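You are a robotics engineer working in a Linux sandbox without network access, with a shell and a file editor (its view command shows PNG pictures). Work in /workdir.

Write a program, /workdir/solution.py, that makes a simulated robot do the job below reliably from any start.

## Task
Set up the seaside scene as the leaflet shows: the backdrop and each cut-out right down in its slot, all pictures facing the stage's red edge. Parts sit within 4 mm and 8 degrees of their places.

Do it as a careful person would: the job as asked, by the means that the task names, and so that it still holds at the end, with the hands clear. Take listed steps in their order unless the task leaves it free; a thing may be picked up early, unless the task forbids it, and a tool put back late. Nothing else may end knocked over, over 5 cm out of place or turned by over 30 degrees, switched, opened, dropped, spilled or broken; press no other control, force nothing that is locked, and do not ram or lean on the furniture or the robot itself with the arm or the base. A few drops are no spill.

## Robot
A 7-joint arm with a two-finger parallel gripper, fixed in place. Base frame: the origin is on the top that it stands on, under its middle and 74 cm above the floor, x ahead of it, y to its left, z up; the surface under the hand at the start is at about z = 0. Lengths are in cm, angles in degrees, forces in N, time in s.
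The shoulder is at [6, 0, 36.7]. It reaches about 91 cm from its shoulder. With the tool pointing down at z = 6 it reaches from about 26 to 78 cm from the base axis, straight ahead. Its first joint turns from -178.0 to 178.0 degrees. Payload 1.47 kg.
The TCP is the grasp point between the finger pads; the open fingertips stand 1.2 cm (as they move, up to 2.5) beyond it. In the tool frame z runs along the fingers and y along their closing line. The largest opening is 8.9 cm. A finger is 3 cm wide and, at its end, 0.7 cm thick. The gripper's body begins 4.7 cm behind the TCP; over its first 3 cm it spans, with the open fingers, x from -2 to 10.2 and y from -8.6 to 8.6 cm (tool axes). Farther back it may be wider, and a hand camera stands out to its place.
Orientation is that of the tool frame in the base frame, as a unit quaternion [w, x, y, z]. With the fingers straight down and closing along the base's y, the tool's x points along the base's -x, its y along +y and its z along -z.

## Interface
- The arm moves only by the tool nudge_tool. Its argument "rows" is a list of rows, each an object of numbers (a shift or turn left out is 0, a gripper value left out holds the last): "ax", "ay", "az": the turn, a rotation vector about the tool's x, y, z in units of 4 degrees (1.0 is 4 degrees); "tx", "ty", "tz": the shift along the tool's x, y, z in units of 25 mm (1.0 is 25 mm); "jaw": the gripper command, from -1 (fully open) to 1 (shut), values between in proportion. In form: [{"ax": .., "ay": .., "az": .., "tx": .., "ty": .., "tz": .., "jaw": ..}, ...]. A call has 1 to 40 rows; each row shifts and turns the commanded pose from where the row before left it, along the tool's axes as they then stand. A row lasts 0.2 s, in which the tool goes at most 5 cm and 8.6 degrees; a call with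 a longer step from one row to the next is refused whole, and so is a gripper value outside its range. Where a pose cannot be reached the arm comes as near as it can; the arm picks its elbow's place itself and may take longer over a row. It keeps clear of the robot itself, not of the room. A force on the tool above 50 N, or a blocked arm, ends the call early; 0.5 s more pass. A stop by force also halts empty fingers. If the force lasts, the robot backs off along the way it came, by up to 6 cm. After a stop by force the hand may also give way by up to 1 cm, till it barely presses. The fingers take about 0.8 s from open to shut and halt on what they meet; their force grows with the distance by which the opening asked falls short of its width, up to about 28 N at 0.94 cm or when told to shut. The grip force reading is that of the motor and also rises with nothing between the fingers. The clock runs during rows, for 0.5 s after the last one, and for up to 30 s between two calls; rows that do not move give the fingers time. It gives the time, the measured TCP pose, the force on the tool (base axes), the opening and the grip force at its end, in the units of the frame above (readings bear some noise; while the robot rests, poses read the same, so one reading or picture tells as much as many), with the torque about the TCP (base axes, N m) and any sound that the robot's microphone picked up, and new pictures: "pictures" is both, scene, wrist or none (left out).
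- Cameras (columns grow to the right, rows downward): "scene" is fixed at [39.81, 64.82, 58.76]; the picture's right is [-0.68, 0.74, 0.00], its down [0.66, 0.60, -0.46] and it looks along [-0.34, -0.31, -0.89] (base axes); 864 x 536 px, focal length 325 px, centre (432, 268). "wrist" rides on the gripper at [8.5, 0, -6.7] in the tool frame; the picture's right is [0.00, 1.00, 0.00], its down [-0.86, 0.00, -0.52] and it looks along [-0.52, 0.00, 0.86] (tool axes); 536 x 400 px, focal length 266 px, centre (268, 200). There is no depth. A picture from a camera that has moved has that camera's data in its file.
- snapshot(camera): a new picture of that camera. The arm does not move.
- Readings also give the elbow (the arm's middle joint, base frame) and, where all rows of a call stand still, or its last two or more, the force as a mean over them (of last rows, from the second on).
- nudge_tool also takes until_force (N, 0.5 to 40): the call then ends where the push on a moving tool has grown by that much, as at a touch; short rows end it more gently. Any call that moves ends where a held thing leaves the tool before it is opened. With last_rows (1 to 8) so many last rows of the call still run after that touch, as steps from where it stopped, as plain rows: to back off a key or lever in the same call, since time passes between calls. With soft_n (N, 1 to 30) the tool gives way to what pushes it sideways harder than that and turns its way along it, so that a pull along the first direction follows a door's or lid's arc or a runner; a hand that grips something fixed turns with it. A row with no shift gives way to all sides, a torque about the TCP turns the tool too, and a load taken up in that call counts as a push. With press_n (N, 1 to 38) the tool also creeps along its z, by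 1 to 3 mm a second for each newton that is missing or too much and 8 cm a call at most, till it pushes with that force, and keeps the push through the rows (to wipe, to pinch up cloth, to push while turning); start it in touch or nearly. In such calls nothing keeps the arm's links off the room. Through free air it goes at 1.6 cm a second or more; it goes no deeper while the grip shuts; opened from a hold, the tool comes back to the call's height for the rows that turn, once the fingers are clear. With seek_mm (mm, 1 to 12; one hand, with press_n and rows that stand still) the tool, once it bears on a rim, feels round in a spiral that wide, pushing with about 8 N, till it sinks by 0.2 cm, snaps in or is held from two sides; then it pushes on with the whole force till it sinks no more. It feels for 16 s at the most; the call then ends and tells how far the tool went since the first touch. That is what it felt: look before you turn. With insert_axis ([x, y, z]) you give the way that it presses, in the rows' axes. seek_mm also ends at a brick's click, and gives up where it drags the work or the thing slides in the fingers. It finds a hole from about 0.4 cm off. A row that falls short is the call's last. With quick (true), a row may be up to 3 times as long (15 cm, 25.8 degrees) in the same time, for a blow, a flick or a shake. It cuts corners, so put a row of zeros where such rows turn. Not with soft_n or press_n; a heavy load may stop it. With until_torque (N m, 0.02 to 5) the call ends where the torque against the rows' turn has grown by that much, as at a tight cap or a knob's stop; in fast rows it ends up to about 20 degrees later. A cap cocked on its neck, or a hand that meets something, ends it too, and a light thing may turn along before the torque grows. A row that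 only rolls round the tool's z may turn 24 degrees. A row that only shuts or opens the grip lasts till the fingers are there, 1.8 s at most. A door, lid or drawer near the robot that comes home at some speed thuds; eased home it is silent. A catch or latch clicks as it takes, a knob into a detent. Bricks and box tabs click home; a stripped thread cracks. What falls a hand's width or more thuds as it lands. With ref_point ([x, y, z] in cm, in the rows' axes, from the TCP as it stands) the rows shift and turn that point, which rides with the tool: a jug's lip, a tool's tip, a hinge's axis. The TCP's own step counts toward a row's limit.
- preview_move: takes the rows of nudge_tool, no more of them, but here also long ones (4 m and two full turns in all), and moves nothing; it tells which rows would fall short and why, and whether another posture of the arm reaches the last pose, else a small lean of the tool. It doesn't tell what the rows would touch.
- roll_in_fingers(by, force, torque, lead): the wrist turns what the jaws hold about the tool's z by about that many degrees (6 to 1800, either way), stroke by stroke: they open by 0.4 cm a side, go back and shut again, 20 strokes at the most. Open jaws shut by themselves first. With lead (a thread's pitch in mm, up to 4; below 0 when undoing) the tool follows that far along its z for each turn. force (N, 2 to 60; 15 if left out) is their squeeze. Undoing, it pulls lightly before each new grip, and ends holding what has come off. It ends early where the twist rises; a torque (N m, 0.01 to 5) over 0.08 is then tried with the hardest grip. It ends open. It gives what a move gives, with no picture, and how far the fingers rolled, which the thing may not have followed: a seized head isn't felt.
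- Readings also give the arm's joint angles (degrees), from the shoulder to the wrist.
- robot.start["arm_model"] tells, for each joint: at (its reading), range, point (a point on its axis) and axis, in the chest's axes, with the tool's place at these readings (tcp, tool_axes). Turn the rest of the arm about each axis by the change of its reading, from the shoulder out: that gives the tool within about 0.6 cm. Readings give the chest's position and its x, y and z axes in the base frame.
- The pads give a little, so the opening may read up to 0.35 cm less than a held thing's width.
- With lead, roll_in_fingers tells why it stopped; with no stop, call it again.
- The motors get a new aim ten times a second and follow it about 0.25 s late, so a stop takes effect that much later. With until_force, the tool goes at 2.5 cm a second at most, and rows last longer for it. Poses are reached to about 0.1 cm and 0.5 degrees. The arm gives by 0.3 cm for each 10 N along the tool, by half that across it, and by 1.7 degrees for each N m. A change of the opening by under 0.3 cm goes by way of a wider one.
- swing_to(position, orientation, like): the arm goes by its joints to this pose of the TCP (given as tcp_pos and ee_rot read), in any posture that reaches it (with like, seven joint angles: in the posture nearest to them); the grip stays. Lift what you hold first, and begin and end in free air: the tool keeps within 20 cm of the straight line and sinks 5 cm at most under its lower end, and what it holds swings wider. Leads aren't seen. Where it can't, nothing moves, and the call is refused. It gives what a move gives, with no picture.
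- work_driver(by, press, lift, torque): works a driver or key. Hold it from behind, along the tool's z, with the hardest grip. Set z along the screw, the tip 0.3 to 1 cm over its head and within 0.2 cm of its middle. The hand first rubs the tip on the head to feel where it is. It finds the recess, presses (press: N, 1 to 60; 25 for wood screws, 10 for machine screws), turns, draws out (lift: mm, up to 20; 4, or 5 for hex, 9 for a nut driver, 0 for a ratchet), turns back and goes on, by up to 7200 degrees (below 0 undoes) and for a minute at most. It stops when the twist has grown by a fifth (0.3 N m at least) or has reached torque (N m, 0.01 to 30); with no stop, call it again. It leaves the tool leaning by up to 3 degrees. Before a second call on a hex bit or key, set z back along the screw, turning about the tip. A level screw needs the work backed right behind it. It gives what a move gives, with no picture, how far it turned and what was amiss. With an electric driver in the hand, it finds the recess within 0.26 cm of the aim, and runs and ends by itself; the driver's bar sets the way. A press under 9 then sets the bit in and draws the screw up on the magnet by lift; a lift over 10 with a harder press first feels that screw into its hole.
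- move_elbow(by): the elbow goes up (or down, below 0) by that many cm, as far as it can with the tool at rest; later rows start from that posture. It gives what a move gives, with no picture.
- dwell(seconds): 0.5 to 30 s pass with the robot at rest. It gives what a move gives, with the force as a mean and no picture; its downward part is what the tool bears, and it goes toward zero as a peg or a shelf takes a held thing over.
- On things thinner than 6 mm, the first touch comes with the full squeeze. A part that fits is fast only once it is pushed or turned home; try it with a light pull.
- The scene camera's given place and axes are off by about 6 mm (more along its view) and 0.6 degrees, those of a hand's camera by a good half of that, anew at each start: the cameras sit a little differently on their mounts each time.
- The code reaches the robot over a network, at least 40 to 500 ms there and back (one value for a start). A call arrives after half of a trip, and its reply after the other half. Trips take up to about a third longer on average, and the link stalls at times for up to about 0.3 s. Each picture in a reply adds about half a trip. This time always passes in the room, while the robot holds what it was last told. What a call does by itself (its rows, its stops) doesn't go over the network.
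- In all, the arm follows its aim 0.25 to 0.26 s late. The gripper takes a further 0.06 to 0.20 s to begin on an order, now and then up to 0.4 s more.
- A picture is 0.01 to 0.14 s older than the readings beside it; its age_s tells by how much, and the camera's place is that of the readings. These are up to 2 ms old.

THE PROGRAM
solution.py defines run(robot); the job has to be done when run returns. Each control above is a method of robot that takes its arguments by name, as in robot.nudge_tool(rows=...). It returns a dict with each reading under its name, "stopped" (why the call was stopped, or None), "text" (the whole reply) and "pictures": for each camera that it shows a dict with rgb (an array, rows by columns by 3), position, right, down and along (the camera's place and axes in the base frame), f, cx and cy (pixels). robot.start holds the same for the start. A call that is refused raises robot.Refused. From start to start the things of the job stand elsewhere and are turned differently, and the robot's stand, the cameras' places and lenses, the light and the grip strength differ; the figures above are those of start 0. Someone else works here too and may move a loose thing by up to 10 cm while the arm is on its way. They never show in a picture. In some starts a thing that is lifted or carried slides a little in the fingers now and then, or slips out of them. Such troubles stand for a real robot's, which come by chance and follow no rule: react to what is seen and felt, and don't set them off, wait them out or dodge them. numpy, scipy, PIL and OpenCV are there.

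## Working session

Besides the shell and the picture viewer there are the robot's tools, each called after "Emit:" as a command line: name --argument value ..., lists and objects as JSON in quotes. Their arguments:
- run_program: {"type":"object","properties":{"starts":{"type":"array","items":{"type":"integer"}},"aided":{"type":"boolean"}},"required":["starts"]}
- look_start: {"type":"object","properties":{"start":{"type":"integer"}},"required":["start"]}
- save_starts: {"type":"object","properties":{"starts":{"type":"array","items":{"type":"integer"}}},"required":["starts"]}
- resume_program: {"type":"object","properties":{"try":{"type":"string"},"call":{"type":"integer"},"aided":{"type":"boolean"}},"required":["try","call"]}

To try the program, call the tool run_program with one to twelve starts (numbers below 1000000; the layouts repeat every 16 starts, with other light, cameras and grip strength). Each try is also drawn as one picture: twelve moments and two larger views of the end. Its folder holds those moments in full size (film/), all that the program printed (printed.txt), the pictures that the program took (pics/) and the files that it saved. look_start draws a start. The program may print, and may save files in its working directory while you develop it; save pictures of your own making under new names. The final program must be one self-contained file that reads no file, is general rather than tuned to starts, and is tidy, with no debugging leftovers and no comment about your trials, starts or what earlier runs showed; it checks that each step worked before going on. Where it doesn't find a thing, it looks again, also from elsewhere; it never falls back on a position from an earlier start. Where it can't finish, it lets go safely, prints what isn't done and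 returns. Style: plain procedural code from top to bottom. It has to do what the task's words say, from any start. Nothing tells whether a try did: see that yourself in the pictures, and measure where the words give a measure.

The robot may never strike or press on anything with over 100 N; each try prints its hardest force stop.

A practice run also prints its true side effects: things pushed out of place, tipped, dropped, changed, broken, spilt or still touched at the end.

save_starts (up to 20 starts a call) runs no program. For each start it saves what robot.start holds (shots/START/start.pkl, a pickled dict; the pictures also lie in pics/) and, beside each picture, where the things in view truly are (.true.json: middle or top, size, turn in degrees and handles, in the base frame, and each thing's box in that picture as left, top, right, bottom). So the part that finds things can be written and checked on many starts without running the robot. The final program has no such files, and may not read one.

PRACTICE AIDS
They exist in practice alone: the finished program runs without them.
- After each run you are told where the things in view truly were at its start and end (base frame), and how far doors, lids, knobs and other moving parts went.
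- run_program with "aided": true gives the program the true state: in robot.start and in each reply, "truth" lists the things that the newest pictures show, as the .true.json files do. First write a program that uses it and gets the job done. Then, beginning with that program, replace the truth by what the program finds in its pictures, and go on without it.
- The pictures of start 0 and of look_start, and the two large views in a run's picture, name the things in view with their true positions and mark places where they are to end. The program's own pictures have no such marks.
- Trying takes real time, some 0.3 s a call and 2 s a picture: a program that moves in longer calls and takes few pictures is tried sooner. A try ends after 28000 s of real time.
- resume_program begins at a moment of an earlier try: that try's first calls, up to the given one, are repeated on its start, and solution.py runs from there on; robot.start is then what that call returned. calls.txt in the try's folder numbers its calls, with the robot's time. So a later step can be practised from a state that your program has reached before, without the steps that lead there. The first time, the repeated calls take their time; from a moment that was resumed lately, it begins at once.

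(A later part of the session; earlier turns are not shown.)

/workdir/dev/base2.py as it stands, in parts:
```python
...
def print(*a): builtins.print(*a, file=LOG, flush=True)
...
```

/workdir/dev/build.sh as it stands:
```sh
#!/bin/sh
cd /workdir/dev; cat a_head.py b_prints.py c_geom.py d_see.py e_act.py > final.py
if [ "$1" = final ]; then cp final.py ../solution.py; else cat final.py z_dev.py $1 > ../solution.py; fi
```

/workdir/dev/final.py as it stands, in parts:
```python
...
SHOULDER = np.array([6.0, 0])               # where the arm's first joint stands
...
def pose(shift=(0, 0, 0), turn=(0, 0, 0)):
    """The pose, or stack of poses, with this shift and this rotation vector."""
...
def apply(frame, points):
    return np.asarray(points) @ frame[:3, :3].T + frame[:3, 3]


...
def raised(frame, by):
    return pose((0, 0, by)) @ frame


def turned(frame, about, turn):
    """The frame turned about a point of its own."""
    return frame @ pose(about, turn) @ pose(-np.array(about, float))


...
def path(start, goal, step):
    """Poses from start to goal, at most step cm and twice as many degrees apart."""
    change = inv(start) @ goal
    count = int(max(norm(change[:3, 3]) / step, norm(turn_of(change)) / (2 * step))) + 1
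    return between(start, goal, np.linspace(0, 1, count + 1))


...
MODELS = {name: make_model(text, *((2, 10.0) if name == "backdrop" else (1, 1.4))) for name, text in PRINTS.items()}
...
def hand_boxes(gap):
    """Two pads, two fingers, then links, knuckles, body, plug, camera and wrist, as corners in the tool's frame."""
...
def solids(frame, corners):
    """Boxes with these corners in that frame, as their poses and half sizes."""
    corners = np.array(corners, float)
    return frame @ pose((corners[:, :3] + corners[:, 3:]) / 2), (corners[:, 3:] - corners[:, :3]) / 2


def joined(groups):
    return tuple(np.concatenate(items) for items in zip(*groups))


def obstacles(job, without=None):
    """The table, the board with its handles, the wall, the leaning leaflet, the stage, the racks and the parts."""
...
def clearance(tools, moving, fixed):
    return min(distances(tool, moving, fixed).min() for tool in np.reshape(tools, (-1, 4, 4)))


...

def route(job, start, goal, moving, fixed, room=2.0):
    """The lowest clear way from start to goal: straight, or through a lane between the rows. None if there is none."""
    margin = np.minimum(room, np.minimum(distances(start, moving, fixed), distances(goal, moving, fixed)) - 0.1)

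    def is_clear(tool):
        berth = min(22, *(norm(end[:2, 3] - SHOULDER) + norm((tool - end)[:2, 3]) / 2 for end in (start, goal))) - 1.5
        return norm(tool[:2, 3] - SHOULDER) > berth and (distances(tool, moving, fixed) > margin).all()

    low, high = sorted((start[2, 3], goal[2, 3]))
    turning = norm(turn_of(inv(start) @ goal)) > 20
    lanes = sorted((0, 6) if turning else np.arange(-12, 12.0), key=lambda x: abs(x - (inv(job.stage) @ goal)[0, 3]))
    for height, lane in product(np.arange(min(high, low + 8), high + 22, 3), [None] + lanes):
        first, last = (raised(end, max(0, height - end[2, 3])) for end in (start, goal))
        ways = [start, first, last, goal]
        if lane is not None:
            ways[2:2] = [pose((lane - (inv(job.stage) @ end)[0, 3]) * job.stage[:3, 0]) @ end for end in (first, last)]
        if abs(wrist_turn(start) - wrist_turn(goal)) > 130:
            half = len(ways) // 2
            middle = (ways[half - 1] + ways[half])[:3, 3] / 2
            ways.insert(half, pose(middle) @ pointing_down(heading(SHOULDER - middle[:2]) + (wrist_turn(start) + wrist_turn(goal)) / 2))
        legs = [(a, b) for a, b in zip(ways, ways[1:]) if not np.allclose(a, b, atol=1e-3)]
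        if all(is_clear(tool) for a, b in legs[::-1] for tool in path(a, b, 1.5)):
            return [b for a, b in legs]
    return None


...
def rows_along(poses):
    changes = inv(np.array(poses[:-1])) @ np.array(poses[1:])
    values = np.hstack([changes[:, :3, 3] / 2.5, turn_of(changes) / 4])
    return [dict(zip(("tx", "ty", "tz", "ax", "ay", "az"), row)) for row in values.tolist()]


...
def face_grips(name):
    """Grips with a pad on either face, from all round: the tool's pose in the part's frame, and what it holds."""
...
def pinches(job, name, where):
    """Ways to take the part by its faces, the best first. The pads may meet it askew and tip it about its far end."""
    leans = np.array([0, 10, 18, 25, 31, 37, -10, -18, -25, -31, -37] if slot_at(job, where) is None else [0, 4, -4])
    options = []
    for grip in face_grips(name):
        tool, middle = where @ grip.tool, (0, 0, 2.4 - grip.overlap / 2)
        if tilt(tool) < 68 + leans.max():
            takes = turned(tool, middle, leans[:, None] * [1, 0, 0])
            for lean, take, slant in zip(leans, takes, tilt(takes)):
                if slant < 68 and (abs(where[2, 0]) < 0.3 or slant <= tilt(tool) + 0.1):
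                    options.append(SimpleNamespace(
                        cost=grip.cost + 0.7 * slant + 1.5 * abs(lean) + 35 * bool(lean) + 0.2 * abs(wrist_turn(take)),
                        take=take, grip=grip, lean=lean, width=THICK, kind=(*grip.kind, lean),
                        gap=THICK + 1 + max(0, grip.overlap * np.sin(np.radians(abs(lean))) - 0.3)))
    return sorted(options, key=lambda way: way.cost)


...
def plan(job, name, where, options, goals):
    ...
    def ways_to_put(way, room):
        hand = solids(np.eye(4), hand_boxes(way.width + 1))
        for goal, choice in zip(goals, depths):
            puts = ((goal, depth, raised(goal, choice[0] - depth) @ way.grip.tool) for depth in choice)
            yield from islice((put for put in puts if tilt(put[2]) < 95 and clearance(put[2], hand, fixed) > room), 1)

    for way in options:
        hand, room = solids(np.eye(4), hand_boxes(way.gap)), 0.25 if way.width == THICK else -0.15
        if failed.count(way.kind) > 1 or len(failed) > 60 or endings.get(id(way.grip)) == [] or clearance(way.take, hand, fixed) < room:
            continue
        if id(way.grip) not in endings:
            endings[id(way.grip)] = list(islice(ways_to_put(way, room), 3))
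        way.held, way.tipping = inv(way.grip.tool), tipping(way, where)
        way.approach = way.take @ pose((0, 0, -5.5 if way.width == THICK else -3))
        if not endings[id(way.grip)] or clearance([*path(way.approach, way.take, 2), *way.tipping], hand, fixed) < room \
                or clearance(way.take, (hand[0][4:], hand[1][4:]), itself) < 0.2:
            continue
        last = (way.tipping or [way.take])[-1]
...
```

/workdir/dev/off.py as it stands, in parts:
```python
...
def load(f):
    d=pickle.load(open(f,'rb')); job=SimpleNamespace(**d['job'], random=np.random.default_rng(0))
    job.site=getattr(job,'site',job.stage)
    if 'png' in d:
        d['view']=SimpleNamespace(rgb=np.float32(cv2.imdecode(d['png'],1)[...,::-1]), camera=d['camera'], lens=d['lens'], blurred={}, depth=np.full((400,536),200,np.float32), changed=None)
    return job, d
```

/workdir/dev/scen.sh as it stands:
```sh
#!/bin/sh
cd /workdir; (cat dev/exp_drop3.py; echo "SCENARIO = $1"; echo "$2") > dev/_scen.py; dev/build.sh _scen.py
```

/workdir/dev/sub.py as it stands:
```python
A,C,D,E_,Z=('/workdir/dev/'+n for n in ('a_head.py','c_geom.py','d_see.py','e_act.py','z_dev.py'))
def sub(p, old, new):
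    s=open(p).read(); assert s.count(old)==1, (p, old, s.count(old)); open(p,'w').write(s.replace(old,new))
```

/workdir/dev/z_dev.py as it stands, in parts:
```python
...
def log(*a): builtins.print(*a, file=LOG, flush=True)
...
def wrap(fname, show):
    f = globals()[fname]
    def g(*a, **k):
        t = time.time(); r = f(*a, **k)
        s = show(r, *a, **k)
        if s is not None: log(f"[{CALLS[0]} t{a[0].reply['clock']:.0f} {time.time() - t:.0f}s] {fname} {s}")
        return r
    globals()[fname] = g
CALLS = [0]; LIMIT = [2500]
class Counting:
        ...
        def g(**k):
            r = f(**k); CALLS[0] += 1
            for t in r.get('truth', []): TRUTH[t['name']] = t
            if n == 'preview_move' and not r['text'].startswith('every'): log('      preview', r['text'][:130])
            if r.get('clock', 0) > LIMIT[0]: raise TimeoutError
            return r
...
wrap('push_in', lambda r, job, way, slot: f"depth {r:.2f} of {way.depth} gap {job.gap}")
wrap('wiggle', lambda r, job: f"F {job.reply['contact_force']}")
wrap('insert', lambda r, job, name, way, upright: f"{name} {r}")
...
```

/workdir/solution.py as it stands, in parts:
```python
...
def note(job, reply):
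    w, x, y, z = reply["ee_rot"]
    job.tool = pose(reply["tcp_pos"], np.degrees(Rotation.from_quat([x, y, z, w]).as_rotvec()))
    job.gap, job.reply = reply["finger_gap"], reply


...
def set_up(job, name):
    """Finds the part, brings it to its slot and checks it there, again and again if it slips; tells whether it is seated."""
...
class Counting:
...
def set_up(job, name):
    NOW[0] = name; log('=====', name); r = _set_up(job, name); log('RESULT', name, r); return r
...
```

```bash
cd /workdir; sed -n '/===== sandcastle/,/RESULT/p' runs/027_start3/log.txt | tail -n +17| grep -v -e ' look ' -e best_pose | sed -e 's/ (1 is at the shoulder)//' | cut -c1-170 | uniq | awk '!/preview/ || n++%6==0' | head -40; echo; grep -l 'plan sandcastle' runs/*_start3/log.txt runs/*_start19/log.txt runs/*_start35/log.txt | while read f; do echo $f; grep 'plan sandcastle' $f | cut -c1-330 | head -3; done
```

```text
      preview would fall short: row 4, 5, 6, 7, 8, 9, 10, 11, 12, 13, 14, 15, 16, 17, 18, 19 (row 4: joint 2, 7 at its end (1 is at the shoulder
[747 t866 40s] locate sandcastle True [19.52 -1.07  4.28] [ -4.45 -28.95  -0.6 ] r[-0.   0.  -0.1] | true [19.5, -1.0, 4.2] yaw -90.0 tilt 0 foot 1.3
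[750 t872 0s] fit_stage True [24.06 27.82  3.33] r[-0. -0. -0.]  | true [24.0, 27.9, 2.2] yaw -
[750 t872 6s] survey True
      preview would fall short: row 14, 15, 16, 17 (row 14: joint 2, 4 at its end; short by 7.0 cm and 0.0 degrees; no cl
      preview would fall short: row 5, 6, 7, 8 (row 5: joint 2, 4 at its end; short by 7.1 cm and 0.0 degrees; no clear p
      preview would fall short: row 14, 15, 16, 17 (row 14: joint 2, 4 at its end; short by 5.1 cm and 0.0 degrees; anoth
      preview would fall short: row 7, 8, 9 (row 7: the arm would meet the robot's body; short by 5.7 cm and 0.0 degrees; no clear posture reach
      preview would fall short: row 14, 15, 16, 17 (row 14: the arm would meet the robot's body; short by 3.3 cm and 0.0 degrees; another postur
      preview would fall short: row 4, 5, 6, 7, 8 (row 4: joint 2, 4 at its end; short by 3.1 cm and 8.0 degrees; no clea
      preview would fall short: row 4, 5, 6, 7, 8 (row 4: joint 2, 4 at its end; short by 1.4 cm and 4.0 degrees; no clea
      preview would fall short: row 7, 8, 9 (row 7: the arm would meet the robot's body; short by 4.2 cm and 0.0 degrees; no clear posture reach
      preview would fall short: row 16 (row 16: the arm would meet the robot's body; short by 0.5 cm and 0.0 degrees; another posture of the arm
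      preview would fall short: row 7, 8, 9 (row 7: the arm would meet the robot's body; short by 3.7 cm and 0.0 degrees; no clear posture reach
[811 t872 57s] plan sandcastle 5742 opts 1 goals NONE
      preview would fall short: row 14, 15, 16, 17 (row 14: joint 2, 4 at its end; short by 6.8 cm and 0.0 degrees; no cl
      preview would fall short: row 5, 6, 7, 8 (row 5: joint 2, 4 at its end; short by 6.8 cm and 0.0 degrees; no clear p
      preview would fall short: row 12, 13, 14, 15, 16, 17 (row 12: joint 2, 4 at its end; short by 1.4 cm and 11.0 degre
      preview would fall short: row 14, 15, 16, 17 (row 14: the arm would meet the robot's body; short by 3.2 cm and 0.0 degrees; no clear postu
      preview would fall short: row 13, 14, 15, 16, 17 (row 13: joint 2, 4 at its end; short by 2.3 cm and 18.0 degrees; 
      preview would fall short: row 5, 6, 7, 8 (row 5: the arm would meet the robot's body; short by 1.8 cm and 0.0 degrees; another posture of 
      preview would fall short: row 5, 6, 7, 8 (row 5: joint 2, 4 at its end; short by 2.8 cm and 0.0 degrees; no clear p
      preview would fall short: row 8, 9 (row 8: the arm would meet the robot's body; short by 1.7 cm and 0.0 degrees; no clear posture reaches 
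      preview would fall short: row 14, 15, 16 (row 14: the arm would meet the robot's body; short by 4.6 cm and 0.0 degrees; no clear posture r
      preview would fall short: row 15, 16, 17 (row 15: the arm would meet the robot's body; short by 4.3 cm and 0.0 degrees; no clear posture r
[872 t872 58s] plan sandcastle 5742 opts 26 goals NONE
      preview would fall short: row 4, 5, 6, 7, 8 (row 4: joint 2, 4 at its end; short by 0.9 cm and 2.0 degrees; no clea
      preview would fall short: row 14, 15, 16, 17 (row 14: joint 2, 4 at its end; short by 7.1 cm and 0.0 degrees; no cl
      preview would fall short: row 4, 5, 6, 7, 8 (row 4: joint 2, 4 at its end; short by 3.6 cm and 9.0 degrees; no clea
      preview would fall short: row 14, 15, 16, 17 (row 14: the arm would meet the robot's body; short by 2.5 cm and 0.0 degrees; no clear postu
      preview would fall short: row 6, 7, 8, 9 (row 6: the arm would meet the robot's body; short by 3.0 cm and 0.0 degrees; no clear posture re
      preview would fall short: row 4, 5, 6, 7, 8 (row 4: joint 2, 4 at its end; short by 1.6 cm and 4.0 degrees; no clea
      preview would fall short: row 14, 15, 16, 17 (row 14: joint 2, 4 at its end; short by 3.1 cm and 0.0 degrees; no cl
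      preview would fall short: row 15, 16, 17 (row 15: the arm would meet the robot's body; short by 4.2 cm and 0.0 degrees; no clear posture r
      preview would fall short: row 7, 8, 9 (row 7: the arm would meet the robot's body; short by 5.0 cm and 0.0 degrees; no clear posture reach
      preview would fall short: row 14, 15, 16, 17 (row 14: joint 4, 7 at its end; short by 6.0 cm and 0.0 degrees; no cl
[933 t872 63s] plan sandcastle 5742 opts 28 goals NONE
[933 t872 180s] bring sandcastle None
RESULT sandcastle False

runs/015_start3/log.txt
[512 t352 90s] plan sandcastle 1 goals NONE
[593 t352 77s] plan sandcastle 26 goals NONE
runs/016_start3/log.txt
[458 t464 25s] plan sandcastle 1 goals NONE
[500 t464 51s] plan sandcastle 28 goals NONE
runs/018_start3/log.txt
[692 t482 86s] plan sandcastle 3264 opts 1 goals NONE
[754 t482 49s] plan sandcastle 3264 opts 26 goals grip [-0.   -0.24  3.55] kind [ 24 -90   4] w 0.6 tilt 24 depth 1.4 goal [  5.53 -28.97  -0.6 ] r[0. 0. 0.] carry [[29.6, -1.3, 10.8], [29.6, -1.3, 10.2]]
[998 t558 116s] plan sandcastle 3264 opts 1 goals NONE
runs/027_start3/log.txt
[811 t872 57s] plan sandcastle 5742 opts 1 goals NONE
[872 t872 58s] plan sandcastle 5742 opts 26 goals NONE
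[933 t872 63s] plan sandcastle 5742 opts 28 goals NONE
runs/017_start19/log.txt
[492 t563 0s] plan sandcastle 1 goals NONE
[492 t563 1s] plan sandcastle 30 goals NONE
runs/022_start35/log.txt
[495 t450 41s] plan sandcastle 5742 opts 1 goals grip [-0.   -0.2   3.74] kind [ 12 -90   4] w 0.6 tilt 13 depth 1.1 goal [-7.   3.5  0. ] r[-0.  0.  0.] carry [[20.2, -0.9, 17.0], [22.0, -0.9, 17.0], [22.0, 31.4, 17.0], [17.0, 31.4, 17.0], [17.0, 31.4, 11.0]]
[631 t578 19s] plan sandcastle 5742 opts 1 goals grip [ 0.  -0.   3.3] kind [  0 -90   4] w 0.6 tilt 9 depth 0.85 goal [-7.   3.5  0. ] r[0. 0. 0.] carry [[20.2, -0.9, 16.6], [22.0, -0.9, 16.6], [22.1, 31.6, 16.6], [17.1, 31.6, 16.6], [17.1, 31.6, 10.6]]
```

```bash
cd /workdir; ls shots | head -30; cat > /tmp/a.py <<'E'
from off import *
import os
for s in sorted(os.listdir('/workdir/shots'),key=int)[:20]:
    d=pickle.load(open(f'/workdir/shots/{s}/start.pkl','rb'))
    m=d['arm_model']
    if s=='3': print(m)
    print(s,d['chest position'],d['tcp_pos'],d['joint angles'])
E
dev/py /tmp/a.py; ls runs/027_start3/plan_*
```

```text
0
1
10
11
12
13
14
15
2
3
4
5
6
7
8
9
0 [0.01, 0.01, 36.68] [25.61, 41.72, 29.1] [58.9, 0.6, 5.9, 122.4, -0.1, 57.0, -115.2]
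1 [-0.01, -0.03, 36.69] [26.94, 24.68, 32.23] [42.3, -28.8, 6.5, 144.5, 3.5, 64.2, -133.5]
2 [-0.0, 0.01, 36.68] [-1.06, 42.67, 35.53] [93.1, -8.1, 6.0, 121.0, 0.9, 67.0, -81.4]
{'at': [67.02, -12.45, 6.64, 139.39, 1.78, 53.0, -107.56], 'range': [[-175.0, 175.0], [-116.0, 118.0], [-175.0, 175.0], [-3.0, 181.0], [-175.0, 175.0], [-95.0, 178.0], [-175.0, 175.0]], 'point': [[6.0, 0.0, 0.0], [6.0, 0.0, 0.0], [3.53, -5.81, 28.61], [4.96, -0.89, 29.74], [14.39, 29.7, 15.31], [14.39, 29.7, 15.31], [16.69, 36.95, 5.61]], 'axis': [[0.0, 0.0, 1.0], [-0.9207, 0.3904, 0.0], [-0.0841, -0.1985, 0.9765], [-0.9586, 0.2838, -0.0249], [0.241, 0.7613, -0.6019], [-0.9534, 0.3018, -0.0001], [0.0, -0.0001, -1.0]], 'slides': [False, False, False, False, False, False, False], 'tcp': [16.69, 36.95, -9.37], 'tool_axes': [[-1.0, 0.0, 0.0], [0.0, 1.0, -0.0001], [0.0, -0.0001, -1.0]]}
3 [0.01, 0.0, 36.69] [16.7, 36.94, 27.34] [67.0, -12.4, 6.6, 139.4, 1.8, 53.0, -107.6]
4 [0.0, 0.01, 36.71] [41.86, 19.71, 35.64] [60.8, -14.5, -29.3, 125.3, -7.6, 67.7, -144.8]
5 [-0.01, 0.0, 36.71] [42.44, 32.42, 32.07] [34.7, 3.8, 7.1, 113.5, -0.5, 62.6, -138.0]
6 [0.01, 0.01, 36.7] [41.76, 33.29, 33.14] [35.8, 3.5, 7.3, 112.1, -0.5, 64.4, -136.7]
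7 [-0.0, -0.01, 36.71] [29.24, 34.95, 29.84] [50.5, -7.6, 5.7, 130.2, 0.9, 57.4, -124.4]
8 [-0.0, 0.0, 36.71] [5.35, 41.64, 28.74] [84.9, -7.5, 5.9, 131.9, 0.9, 55.5, -89.9]
9 [-0.0, -0.0, 36.69] [8.35, 48.29, 26.48] [81.6, 6.6, 5.7, 119.7, -0.8, 53.7, -92.2]
10 [0.0, -0.01, 36.71] [17.86, 37.58, 33.22] [66.4, -14.6, 5.7, 131.2, 1.6, 63.3, -108.9]
11 [-0.0, 0.0, 36.69] [45.88, 27.29, 31.74] [22.4, 3.2, 12.2, 114.9, -0.8, 62.0, -145.0]
12 [-0.02, 0.0, 36.7] [-10.29, 40.37, 33.44] [105.1, -6.7, 6.5, 123.0, 0.9, 63.7, -68.8]
13 [0.01, 0.01, 36.7] [33.33, 37.8, 31.11] [48.4, 0.4, 5.7, 119.2, 0.0, 60.4, -125.8]
14 [0.0, -0.01, 36.7] [12.94, 48.93, 26.97] [75.9, 8.1, 6.2, 117.0, -1.1, 55.0, -97.3]
15 [0.02, -0.01, 36.71] [6.96, 51.27, 29.8] [83.1, 9.7, 6.1, 110.0, -1.2, 60.3, -90.2]
runs/027_start3/plan_0038.pkl
runs/027_start3/plan_0075.pkl
runs/027_start3/plan_0118.pkl
runs/027_start3/plan_0166.pkl
runs/027_start3/plan_0245.pkl
runs/027_start3/plan_0310.pkl
runs/027_start3/plan_0362.pkl
runs/027_start3/plan_0449.pkl
runs/027_start3/plan_0600.pkl
runs/027_start3/plan_0690.pkl
runs/027_start3/plan_0750.pkl
runs/027_start3/plan_0942.pkl
runs/027_start3/plan_1001.pkl
runs/027_start3/plan_1055.pkl
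```

```bash
cd /workdir; grep -n -e sandcastle -e take -e STOP -e push_in runs/022_start35/log.txt | sed -n '/===== sandcastle/,/RESULT/p' | sed -e 's/ carry.*//' | cut -c1-190 | head -24
cat > /tmp/extra3.py <<'E'
_bring3 = bring
def bring(job, name):
    if name != 'sandcastle': return _bring3(job, name)
    log('TABLE at call', CALLS[0], job.reply['joint angles'])
    where = job.where[name]; fixed = obstacles(job, name); itself = solids(where, MODELS[name].boxes)
    for yaw in (-90, 90):
      for roll in (0, 12, 24, 35, 45, 60, -12, -24, -35, -45):
        grips = sorted((g for g in face_grips(name) if g.kind == (roll, yaw)), key=lambda g: g.cost)
        out = []
        for lean in (4, 8, 12, 16):
            lean *= 1 if yaw == -90 else -1
            hand = solids(np.eye(4), hand_boxes(1.8))
            takes = [turned(where @ g.tool, (0, 0, 2.4 - g.overlap / 2), (lean, 0, 0)) for g in grips]
            take = next((t for t in takes if clearance(t, hand, fixed) > 0.25), None)
            if take is None: out.append('blocked'); continue
            approach = take @ pose((0, 0, -5.5))
            coming = route(job, job.aim, approach, hand, joined([fixed, itself]))
            if coming is None: out.append('noroute'); continue
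            poses = [job.aim]
            for way in coming + [take, raised(take, 3)]:
                poses += list(path(poses[-1], way, 30 if len(poses) > 20 else 12)[1:])
            t = job.robot._r.preview_move(rows=rows_along(poses))['text']
            import re
            out.append('OK' if t.startswith('every') else f"{len(poses)-1}:" + re.sub(r'would fall short: row |\(1 is at the shoulder\)|the arm would meet the robot.s | at its end|short by |degrees.*| ', '', t))
        log(yaw, roll, ' | '.join(out))
    raise SystemExit
E
sed -i 's/raise SystemExit/raise TimeoutError/' /tmp/extra3.py
sh dev/scen.sh "{'lighthouse':None,'beach hut':None,'sailing boat':None,'sandcastle':None}" "$(cat /tmp/extra3.py)"
```

```text
246:===== sandcastle
284:[380 t382 0s] best_pose sandcastle [19.61 -0.87  2.76] r[ 0.   0.  -0.1] 0.169
285:[380 t382 0s] best_pose sandcastle [19.53 -0.87  2.79] r[-0.2  1.4 -0.7] 0.172
286:[380 t382 42s] locate sandcastle False [19.6  -0.96  4.31] [ -4.43 -29.09  -0.6 ] r[ 0. -0. -0.] 
317:[417 t414 10s] best_pose sandcastle [19.98 -0.39  1.94] r[1.6 0.9 1.3] 0.291
350:[450 t444 0s] best_pose sandcastle [19.99 -0.47  1.94] r[1.6 0.9 1.3] 0.193
351:[450 t444 0s] best_pose sandcastle [19.77 -0.7   2.32] r[ 0.1  1.4 -0.1] 0.213
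352:[450 t444 46s] locate sandcastle True [19.8  -0.7   3.87] [ -4.27 -28.82  -1.05] r[ 0.1  1.4 -0.1] 
353:[450 t444 106s] search sandcastle True around [19.6  -0.96  2.76] 
396:[495 t450 41s] plan sandcastle 5742 opts 1 goals grip [-0.   -0.2   3.74] kind [ 12 -90   4] w 0.6 tilt 13 depth 1.1 goal [-7.   3.5  0. ] r[-0.  0.  0.]
397:[500 t464 2s] move STOP [20.45 -1.68  9.49] want [19.99 -1.07  6.83] F [0.0, -0.2, 0.3] gap 1.58 stopped in row 6: the force on the tool changed by as much as was aske
398:[500 t464 8s] take False gap 1.58 
400:[506 t471 58s] bring sandcastle [20.31 -1.48  8.01]
410:[519 t483 2s] move STOP [19.94 -7.67 19.03] want [18.13 -7.66 18.97] F [-0.3, -0.6, 0.1] gap 1.57 
440:[549 t501 0s] best_pose sandcastle [20.2  -1.47  2.3 ] r[ 0.1  1.4 -0.1] 0.128
441:[549 t501 0s] best_pose sandcastle [19.79 -1.14  2.56] r[-0.   5.8 -0.1] 0.155
442:[549 t501 55s] locate sandcastle False [19.8  -0.7   3.87] [ -4.24 -28.77  -1.05] r[ 0.1  1.4 -0. ] 
458:[573 t534 8s] best_pose sandcastle [20.11 -1.42  2.13] r[-1.9  3.6 -0.8] 0.182
491:[609 t572 0s] best_pose sandcastle [20.04 -0.79  2.11] r[-1.9  3.6 -0.8] 0.133
492:[609 t572 0s] best_pose sandcastle [19.6  -0.96  2.86] r[-1.7  5.2 -1.5] 0.252
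493:[609 t572 57s] locate sandcastle True [19.74 -0.92  4.4 ] [ -4.42 -29.05  -0.51] r[-1.7  5.2 -1.4] 
494:[609 t572 106s] search sandcastle True around [20.31 -1.48  8.01] 
514:[631 t578 19s] plan sandcastle 5742 opts 1 goals grip [ 0.  -0.   3.3] kind [  0 -90   4] w 0.6 tilt 9 depth 0.85 goal [-7.   3.5  0. ] r[0. 0. 0.]
515:[643 t597 23s] take True gap 0.6 
```

Emit:
run_program --starts '[3]' --aided true

```text
start 3: the program ran to its end; ended at 346 s after 326 calls; force stops 0; side effects: none; picture: runs/028_start3/film.png
truly, at the start (base frame, cm): seaside backdrop middle [39.0, 46.0, 8.5], turned -90.0 degrees; lighthouse cut-out middle [29.5, -1.0, 6.8], turned -90.0 degrees; balloon cut-out middle [27.5, 49.5, 6.7], turned -90.0 degrees; pine tree cut-out middle [27.5, 57.0, 6.4], turned -90.0 degrees; sailing boat cut-out middle [29.5, 6.6, 5.5], turned -90.0 degrees; beach hut cut-out middle [19.5, 6.5, 5.0], turned -90.0 degrees; camper van cut-out middle [18.5, 49.5, 4.1], turned -90.0 degrees; sandcastle cut-out middle [19.5, -1.0, 4.2], turned -90.0 degrees; parasol cut-out middle [18.5, 57.0, 4.7], turned -90.0 degrees; slotted stage middle [24.0, 28.0, 2.2], turned -90.0 degrees; cut-out board middle [27.5, 28.0, 2.1], turned -90.0 degrees
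truly, at the end (base frame, cm): seaside backdrop middle [39.0, 46.0, 8.5], turned -90.0 degrees; lighthouse cut-out middle [27.1, 38.5, 7.4], turned -90.0 degrees; balloon cut-out middle [27.5, 49.5, 6.7], turned -90.0 degrees; pine tree cut-out middle [27.5, 57.0, 6.4], turned -90.0 degrees; sailing boat cut-out middle [22.1, 31.5, 6.1], turned -90.0 degrees; beach hut cut-out middle [22.0, 17.5, 5.6], turned -90.0 degrees; camper van cut-out middle [18.5, 49.5, 4.1], turned -90.0 degrees; sandcastle cut-out middle [19.5, -1.0, 4.2], turned -90.0 degrees; parasol cut-out middle [18.5, 57.0, 4.7], turned -90.0 degrees
Not done: backdrop, pine tree, balloon, sandcastle, parasol, camper van
```

```bash
cd /workdir; sed -n '/^TABLE/,$p' runs/028_start3/log.txt | cut -c1-260 | head -24
```

```text
TABLE at call 248 [48.9, -12.5, -5.6, 119.6, 9.0, 83.8, -138.5]
-90 0 7:5,6,7(row5:joint2,4;5.0cmand0.0 | 7:7(row7:body;2.1cmand0.0 | OK | OK
-90 12 7:5,6,7(row5:body;1.5cmand0.0 | 7:7(row7:body;1.1cmand0.0 | OK | OK
-90 24 7:7(row7:body;1.7cmand0.0 | OK | OK | OK
-90 35 OK | OK | OK | OK
-90 45 OK | OK | OK | OK
-90 60 OK | OK | OK | OK
-90 -12 7:5,6,7(row5:joint2,4;3.0cmand0.0 | 7:7(row7:body;2.2cmand0.0 | OK | OK
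-90 -24 8:7,8(row7:body;4.5cmand0.0 | 8:8(row8:body;2.1cmand0.0 | OK | OK
-90 -35 8:8(row8:body;2.4cmand0.0 | OK | OK | OK
-90 -45 blocked | blocked | blocked | blocked
90 0 16:14,15,16(row14:joint2,4;5.0cmand0.0 | 16:14,16(row14:body;2.0cmand0.0 | 16:16(row16:body;0.5cmand0.0 | OK
90 12 16:14,15,16(row14:body;3.3cmand0.0 | OK | OK | OK
90 24 OK | OK | OK | OK
90 35 OK | OK | OK | OK
90 45 18:17(row17:body;0.6cmand0.0 | OK | OK | OK
90 60 OK | OK | OK | blocked
90 -12 16:14,15,16(row14:joint2,4;3.1cmand0.0 | 16:14,16(row14:body;1.6cmand0.0 | OK | OK
90 -24 16:15,16(row15:body;4.4cmand0.0 | OK | OK | OK
90 -35 16:16(row16:body;2.3cmand0.0 | OK | OK | OK
90 -45 16:16(row16:body;1.3cmand0.0 | OK | OK | OK
TIME LIMIT sandcastle
```

```bash
cd /workdir; cat > /tmp/a.py <<'E'
from sub import *
sub(C, '''def route(job,''', '''def is_cramped(tool):
    """Whether the wrist would stand too near the robot's column."""
    return norm(apply(tool, (0, 0, -25))[:2] - SHOULDER) < 18


def route(job,''')
sub(E_, "is None else [0, 4, -4])", "is None else [0, 4, -4, 8, -8])")
sub(E_, '''        if failed.count(way.kind) > 1 or len(failed) > 60 or endings.get(id(way.grip)) == [] or clearance(way.take, hand, fixed) < room:
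''', '''        if failed.count(way.kind) > 1 or len(failed) > 80 or endings.get(id(way.grip)) == [] or is_cramped(way.take) \\
                or clearance(way.take, hand, fixed) < room:
''')
sub(Z, "wrap('wiggle',", "wrap('move', lambda r, job, goal, *a, **k: f\"F {job.reply['contact_force']} T {job.reply['wrist_torque']} gap {job.gap} z {job.tool[2, 3]:.2f}\" if VERBOSE else None)\nVERBOSE = []\nwrap('wiggle',")
E
dev/py /tmp/a.py; cat dev/_resume.py; sed -n 244,252p runs/028_start3/calls.txt | cut -c1-120; ls runs/028_start3/plan*
```

```text
import base64
STATE = pickle.loads(base64.b64decode(b'gASVAA0AAAAAAAB9lCiMBW1vdW50lIwWbnVtcHkuX2NvcmUubXVsdGlhcnJheZSMDF9yZWNvbnN0cnVjdJSTlIwFbnVtcHmUjAduZGFycmF5lJOUSwCFlEMBYpSHlFKUKEsBSwRLBIaUaAWMBWR0eXBllJOUjAJmOJSJiIeUUpQoSwOMATyUTk5OSv////9K/////0sAdJRiiUOASx+l+3H/7z9DK0y7w/d8v4Pe7y+K7YK/UT541yfa1z9YKHVRl/h8P9Pj7onL/+8/aK5C1S6UCz8Dk76GaLDRPy5btjk57YI/7Avxkb3sHr/qhM5tpv/vPzCpiwtAKsi/AAAAAAAAAAAAAAAAAAAAAAAAAAAAAAAAAAAAAAAA8D+UdJRijAR0aW50lGgEaAdLAIWUaAmHlFKUKEsBSwOFlGgOjAJmNJSJiIeUUpQoSwNoEk5OTkr/////Sv////9LAHSUYolDDJJfdT8AAIA/eDF7P5R0lGKMCmNhbGlicmF0ZWSUiIwFc3RhZ2WUaARoB0sAhZRoCYeUUpQoSwFLBEsEhpRoEYlDgPmyGBz//+8/wL5NymQxTj+zXxMy+c5jPKCmLZGlCD1AzL5NymQxTr/8shgc///vPyFtZTyhR5I8A0GSOzQFQ0ANIiroeaxjvM6wHD82SJK84///////7z9UIKirF2ILQAAAAAAAAAAAAAAAAAAAAAAAAAAAAAAAAAAAAAAAAPA/lHSUYowEc2l0ZZRoBGgHSwCFlGgJh5RSlChLAUsESwSGlGgRiUOAldPYzf7/7z+ExPE7Sn9RP9BfEzL5zmM8tEGPOYcQPUCTxPE7Sn9Rv5TT2M3+/+8/Pm1lPKFHkjw8CTpGRwNDQHJuMGP9pmO8D0x+2U1Ikrz+///////vP1QgqKsXYgtAAAAAAAAAAAAAAAAAAAAAAAAAAAAAAAAAAAAAAAAA8D+UdJRijAV3aGVyZZR9lCiMCGJhY2tkcm9wlGgEaAdLAIWUaAmHlFKUKEsBSwRLBIaUaBGJQ4Dvshgc///vP8K+TcpkMU4/sl8TMvnOYzyr6RmsUoRCQMu+TcpkMU6//LIYHP//7z8ebWU8oUeSPJbua7BCBENADyIq6HmsY7zHsBw/NkiSvOv//////+8/SyCoqxdiC0AAAAAAAAAAAAAAAAAAAAAAAAAAAAAAAAAAAAAAAADwP5R0lGKMB2JhbGxvb26UaARoB0sAhZRoCYeUUpQoSwFLBEsEhpRoEYlDgKZ6d3GZ6LC/babgjE0q5b/hufBITejnP5GesNkrxTxAgJVesuMjd7/kOaHCoPfnPwk5zpTHM+U/OpboIwPCPUD/gG0N++3vvxjveMDIPqQ/DOsUy9E9q7/mGOnKu+oOQAAAAAAAAAAAAAAAAAAAAAAAAAAAAAAAAAAAAAAAAPA/lHSUYowJcGluZSB0cmVllGgEaAdLAIWUaAmHlFKUKEsBSwRLBIaUaBGJQ4D0shgc///vP8K+TcpkMU4/sl8TMvnOYzyDr0W3FQNAQMq+TcpkMU6//LIYHP//7z8ebWU8oUeSPH6pj5mziTtADyIq6HmsY7zJsBw/NkiSvOn//////+8/TiCoqxdiC0AAAAAAAAAAAAAAAAAAAAAAAAAAAAAAAAAAAAAAAADwP5R0lGKMCmNhbXBlciB2YW6UaARoB0sAhZRoCYeUUpQoSwFLBEsEhpRoEYlDgJXT2M3+/+8/hMTxO0p/UT/QXxMy+c5jPKyDK4HYnTdAk8TxO0p/Ub+U09jN/v/vPz5tZTyhR5I8E46Q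S1XETUBybjBj/aZjvA9MftlNSJK8/v//////7z+FU9veSpUGQAAAAAAAAAAAAAAAAAAAAAAAAAAAAAAAAAAAAAAAAPA/lHSUYowHcGFyYXNvbJRoBGgHSwCFlGgJh5RSlChLAUsESwSGlGgRiUOAldPYzf7/7z+ExPE7Sn9RP9BfEzL5zmM8JEJrUk+rN0CTxPE7Sn9Rv5TT2M3+/+8/Pm1lPKFHkjyiV2Zjh8dQQHJuMGP9pmO8D0x+2U1Ikrz+///////vP4RT295KlQZAAAAAAAAAAAAAAAAAAAAAAAAAAAAAAAAAAAAAAAAA8D+UdJRijApsaWdodGhvdXNllGgEaAdLAIWUaAmHlFKUKEsBSwRLBIaUaBGJQ4CV09jN/v/vP4TE8TtKf1E/0F8TMvnOYzwWWgeolkNBQJPE8TtKf1G/lNPYzf7/7z8+bWU8oUeSPFSGEcKnEiJAcm4wY/2mY7wPTH7ZTUiSvP7//////+8/jFPb3kqVBkAAAAAAAAAAAAAAAAAAAAAAAAAAAAAAAAAAAAAAAADwP5R0lGKMDHNhaWxpbmcgYm9hdJRoBGgHSwCFlGgJh5RSlChLAUsESwSGlGgRiUOAldPYzf7/7z+ExPE7Sn9RP9BfEzL5zmM8cCDGmthIQUCTxPE7Sn9Rv5TT2M3+/+8/Pm1lPKFHkjxsPUbN03gwQHJuMGP9pmO8D0x+2U1Ikrz+///////vP4pT295KlQZAAAAAAAAAAAAAAAAAAAAAAAAAAAAAAAAAAAAAAAAA8D+UdJRijAliZWFjaCBodXSUaARoB0sAhZRoCYeUUpQoSwFLBEsEhpRoEYlDgJXT2M3+/+8/hMTxO0p/UT/QXxMy+c5jPCjci9HehjhAk8TxO0p/Ub+U09jN/v/vPz5tZTyhR5I8bH4VfYKNMEBybjBj/aZjvA9MftlNSJK8/v//////7z+LU9veSpUGQAAAAAAAAAAAAAAAAAAAAAAAAAAAAAAAAAAAAAAAAPA/lHSUYowKc2FuZGNhc3RsZZRoBGgHSwCFlGgJh5RSlChLAUsESwSGlGgRiUOAldPYzf7/7z+ExPE7Sn9RP9BfEzL5zmM82ayWZlmJOECTxPE7Sn9Rv5TT2M3+/+8/Pm1lPKFHkjxUes9j0AAiQHJuMGP9pmO8D0x+2U1Ikrz+///////vP4xT295KlQZAAAAAAAAAAAAAAAAAAAAAAAAAAAAAAAAAAAAAAAAA8D+UdJRidYwFcmFja3OUfZQoaDJoBGgHSwCFlGgJh5RSlChLAUsESwSGlGgRiUOAldPYzf7/7z+ExPE7Sn9RP9BfEzL5zmM8bpfkPrT8RUCTxPE7Sn9Rv5TT2M3+/+8/Pm1lPKFHkjzE5dqR0QpMQHJuMGP9pmO8D0x+2U1Ikrz+///////vP4VT295KlQZAAAAAAAAAAAAAAAAAAAAAAAAAAAAAAAAAAAAAAAAA8D+UdJRiaDloBGgHSwCFlGgJh5RSlChLAUsESwSGlGgRiUOAldPYzf7/7z+ExPE7Sn9RP9BfEzL5zmM8094u6G5kQECTxPE7Sn9Rv5TT2M3+/+8/Pm1lPKFHkjwYupXwxMZNQHJuMGP9pmO8D0x+2U1Ikrz+///////vP4RT295KlQZAAAAAAAAAAAAAAAAAAAAAAAAAAAAAAAAAAAAAAAAA8D+UdJRiaEBoBGgHSwCFlGgJh5RSlChLAUsESwSGlGgRiUOAldPYzf7/7z+ExPE7Sn9RP9BfEzL5zmM8S/uD6u9iQECTxPE7Sn9Rv5TT2M3+/+8/Pm1lPKFHkjwttsjTw8ZQQHJuMGP9pmO8D0x+2U1Ikrz+///////vP4NT295KlQZAAAAAAAAAAAAAAAAAAAAAAAAAAAAAAAAAAAAAAAAA8D+UdJRiaEdoSmhOaFFoVWhYaFxoX2hjaGZoamhtdYwGc2VhdGVklI+UKGgyaECQjAR0b29slGgEaAdLAIWUaAmHlFKUKEsBSwRLBIaUaBGJQ4AItqDrDQu8vzChWGxe4u4/WOeyOiZuzj+uR+F6FO42QMSqNKPZne4/8nJKVc45oz8tmYiLZXXSPzMzMzMzsz9ApAJqzl8+0T/TgPLDUpTQPwUV+KJDru2/hetRuB6FO0AAAAAAAAAAAAAAAAAAAAAAAAAAAAAAAAAAAAAAAADwP5R0lGKMA2dhcJRHP/lwo9cKPXGMA2FpbZRoBGgHSwCFlGgJh5RSlChLAUsESwSGlGgRiUOAmSXX8C4hvL8DIGTmxeLuP/pvyXJ4Ys4/SgmNaIDoNkD40mcb7pzuPyTIim4qZ6M/Oz8YfcF60j/ljagLG7Y/QPsVfT6nQtE/hyCq5nuQ0D9tFcqlLa7tvznL3/9+hDtAAAAAAAAAAAAAAAAA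AAAAAAAAAAAAAAAAAAAAAAAA8D+UdJRijAZjYW1lcmGUaARoB0sAhZRoCYeUUpQoSwFLBEsEhpRoEYlDgKyJICKJ6ty7jP1l9+Rh67+OwvUoXI/gvzwK16NwPSFAAAAAAAAA8D8AAAAAAAAAAC1DHOviNio/ACCuR+F6hL8tQxzr4jYqv47C9Shcj+C/jP1l9+Rh6z/Yo3A9CtcbwAAAAAAAAAAAAAAAAAAAAAAAAAAAAAAAAAAAAAAAAPA/lHSUYnUu'))
def run(robot):
    job = SimpleNamespace(**STATE, robot=Counting(robot), random=np.random.default_rng(0))
    note(job, robot.start); job.aim = job.tool
    LIMIT[0] = robot.start['clock'] + 400
    try:
        for name in ['balloon']: set_up(job, name)
    except Exception: log(traceback.format_exc())
244 320.4 s nudge_tool
245 321.7 s nudge_tool
246 325.1 s nudge_tool
247 326.9 s swing_to
248 327.7 s nudge_tool
249 328.4 s preview_move
250 328.6 s preview_move
251 328.8 s preview_move
252 328.9 s preview_move
runs/028_start3/plan_0050.pkl
runs/028_start3/plan_0116.pkl
runs/028_start3/plan_0192.pkl
```

```bash
cd /workdir; cat > dev/resume.sh <<'E'
#!/bin/sh
# resume.sh pickle "[names]" [extra]
cd /workdir; dev/py - "$1" "$2" "$3" > dev/_resume.py <<'P'
import sys,pickle,base64
d=pickle.load(open(sys.argv[1],'rb'))['job']
print(f'''
import base64
STATE = pickle.loads(base64.b64decode({base64.b64encode(pickle.dumps(d))!r}))
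def run(robot):
    job = SimpleNamespace(**STATE, robot=Counting(robot), random=np.random.default_rng(0))
    note(job, robot.start); job.aim = job.tool
    LIMIT[0] = robot.start['clock'] + 500
    try:
        for name in {sys.argv[2]}: set_up(job, name)
    except Exception: log(traceback.format_exc())
{sys.argv[3]}
''')
P
dev/build.sh _resume.py
E
chmod +x dev/resume.sh; cat dev/py; ls runs/028_start3/view_02[34]*; dev/resume.sh /workdir/runs/028_start3/view_0248.pkl "['sandcastle']" "
_take = take
def take(job, way):
    VERBOSE.append(1); r = _take(job, way); VERBOSE.clear(); return r"; tail -c 600 solution.py
```

```text
#!/bin/sh
PYTHONPATH=$PYTHONPATH:/workdir/dev exec python3 "$@"
runs/028_start3/view_0230.pkl
runs/028_start3/view_0245.pkl
runs/028_start3/view_0248.pkl
OAKkMc6+I2Gr/ISzeJQWDrvxcmUwWjkuC/16NwPQpXIUAAAAAAAADwPy1DHOviNho/YTJVMCqpM78AIIXrUbiev2EyVTAqqTM/FyZTBaOS4L/ISzeJQWDrP9DMzMzMzBvAAAAAAAAAAAAAAAAAAAAAAAAAAAAAAAAAAAAAAAAA8D+UdJRidS4='))
def run(robot):
    job = SimpleNamespace(**STATE, robot=Counting(robot), random=np.random.default_rng(0))
    note(job, robot.start); job.aim = job.tool
    LIMIT[0] = robot.start['clock'] + 500
    try:
        for name in ['sandcastle']: set_up(job, name)
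    except Exception: log(traceback.format_exc())

_take = take
def take(job, way):
    VERBOSE.append(1); r = _take(job, way); VERBOSE.clear(); return r
```

Emit:
resume_program --try "028_start3" --call 248 --aided true

```text
start 3: the program ran to its end; ended at 416 s after 74 calls; force stops 0; side effects: none; picture: runs/029_start3/film.png
truly, at the start (base frame, cm): seaside backdrop middle [39.0, 46.0, 8.5], turned -90.0 degrees; lighthouse cut-out middle [29.5, -1.0, 6.8], turned -90.0 degrees; balloon cut-out middle [27.5, 49.5, 6.7], turned -90.0 degrees; pine tree cut-out middle [27.5, 57.0, 6.4], turned -90.0 degrees; sailing boat cut-out middle [29.5, 6.6, 5.5], turned -90.0 degrees; beach hut cut-out middle [19.5, 6.5, 5.0], turned -90.0 degrees; camper van cut-out middle [18.5, 49.5, 4.1], turned -90.0 degrees; sandcastle cut-out middle [19.5, -1.0, 4.2], turned -90.0 degrees; parasol cut-out middle [18.5, 57.0, 4.7], turned -90.0 degrees; slotted stage middle [24.0, 28.0, 2.2], turned -90.0 degrees; cut-out board middle [27.5, 28.0, 2.1], turned -90.0 degrees
truly, at the end (base frame, cm): seaside backdrop middle [39.0, 46.0, 8.5], turned -90.0 degrees; lighthouse cut-out middle [27.1, 38.6, 7.4], turned -90.0 degrees; balloon cut-out middle [27.5, 49.5, 6.7], turned -90.0 degrees; pine tree cut-out middle [27.5, 57.0, 6.4], turned -90.0 degrees; sailing boat cut-out middle [22.1, 31.7, 6.1], turned -90.0 degrees; beach hut cut-out middle [22.1, 17.7, 5.6], turned -90.0 degrees; camper van cut-out middle [18.5, 49.5, 4.1], turned -90.0 degrees; sandcastle cut-out middle [17.1, 31.6, 4.8], turned -90.0 degrees; parasol cut-out middle [18.5, 57.0, 4.7], turned -90.0 degrees; slotted stage middle [24.1, 28.1, 2.2], turned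 -90.0 degrees; cut-out board middle [27.6, 28.0, 2.1], turned -90.0 degrees
```

```bash
cd /workdir; grep -v -e preview -e ' look ' runs/029_start3/log.txt | cut -c1-220 | head -50; grep -c preview runs/029_start3/log.txt
```

```text
===== sandcastle
[27 t356 1s] best_pose sandcastle [19.54 -1.06  2.79] r[-0. -0. -0.] 0.331
[27 t356 1s] best_pose sandcastle [19.54 -1.09  2.72] r[-0.4  0.6  0. ] 0.335
[27 t356 49s] locate sandcastle True [19.54 -1.06  4.34] [ -4.41 -28.95  -0.6 ] r[-0.   0.   0.2] | true [19.5, -1.0, 4.2] yaw -90.0 tilt 0 foot 1.3
[30 t362 0s] fit_stage True [24.1  27.95  3.39] r[-0.  -0.  -0.1]  | true [24.0, 28.0, 2.2] yaw -
[30 t362 6s] survey True
[37 t362 11s] plan sandcastle 9570 opts 1 goals grip [-0.    0.44  3.37] kind [ 12 -90   8] w 0.6 tilt 14 depth 0.65 goal [-7.   3.5  0. ] r[ 0. -0. -0.] carry [[20.2, -0.6, 16.7], [22.0, -0.6, 16.7], [22.1, 31.9, 16.7],
[38 t369 3s] move F [-0.1, -0.6, -0.4] T [0.03, -0.02, -0.05] gap 1.64 z 19.41
[39 t371 2s] move F [0.2, 0.4, 0.2] T [0.0, 0.0, 0.0] gap 1.64 z 11.61
[41 t373 1s] move F [0.0, 0.3, -0.2] T [0.02, 0.03, -0.01] gap 1.75 z 11.50
[42 t376 2s] move F [-0.1, 0.6, 0.2] T [0.0, 0.03, 0.01] gap 1.75 z 6.87
[43 t377 1s] move F [-0.1, 0.1, 0.4] T [0.0, 0.0, 0.0] gap 1.75 z 6.13
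[45 t379 2s] move F [3.3, 0.5, 0.5] T [0.02, -0.27, -0.34] gap 0.6 z 6.15
[46 t380 2s] move F [-1.5, -2.5, -0.6] T [-0.1, -0.18, -0.45] gap 0.6 z 6.17
[47 t381 2s] move F [-4.5, -3.6, 5.5] T [-0.22, 0.01, -0.39] gap 0.67 z 6.16
[48 t382 4s] move F [-0.5, -0.3, -0.2] T [0.02, 0.02, -0.02] gap 0.59 z 8.15
[49 t383 2s] move F [-0.1, 1.0, 0.1] T [0.01, 0.0, -0.03] gap 0.59 z 10.66
[49 t383 24s] take True gap 0.59 | true [19.9, -0.9, 8.8] yaw -88.0 tilt 8 foot 5.8
[55 t393 0s] fit_stage True [24.11 27.93  3.39] r[-0.  -0.   0.1]  | true [24.1, 28.0, 2.2] yaw -
[57 t395 2s] lower [17.08 31.29  5.2 ] r[-0.1 -0.2 -0. ] gap 0.59 F [-1.1, -1.3, 2.5]
[60 t399 4s] move STOP [17.07 31.88  7.63] want [17.11 31.83  7.5 ] F [0.3, -3.8, 7.4] gap 0.59 stopped in row 3: the force on the tool changed by as much as was aske
[60 t399 4s] lower [17.09 31.47  4.27] r[-0.1 -0.4  0.4] gap 0.59 F [0.3, -3.8, 7.4]
[60 t399 12s] push_in depth 0.52 of 0.65 gap 0.59
[60 t399 15s] insert sandcastle True
[66 t408 11s] let_go 0.6
[66 t408 79s] bring sandcastle [17.08 31.47  6.52]
[74 t416 0s] fit_stage True [24.1  28.06  3.39] r[-0.  -0.  -0.3]  | true [24.1, 28.1, 2.2] yaw -
[74 t416 1s] best_pose sandcastle [17.2  31.55  3.33] r[-0.6 -0.1 -1.1] 0.331
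[74 t416 0s] best_pose sandcastle [17.12 31.57  3.39] r[ 0.   0.5 -0.3] 0.319
[74 t416 13s] is_seated sandcastle True | true [17.1, 31.6, 4.8] yaw -90.0 tilt 0 foot 1.9
RESULT sandcastle True
22
```

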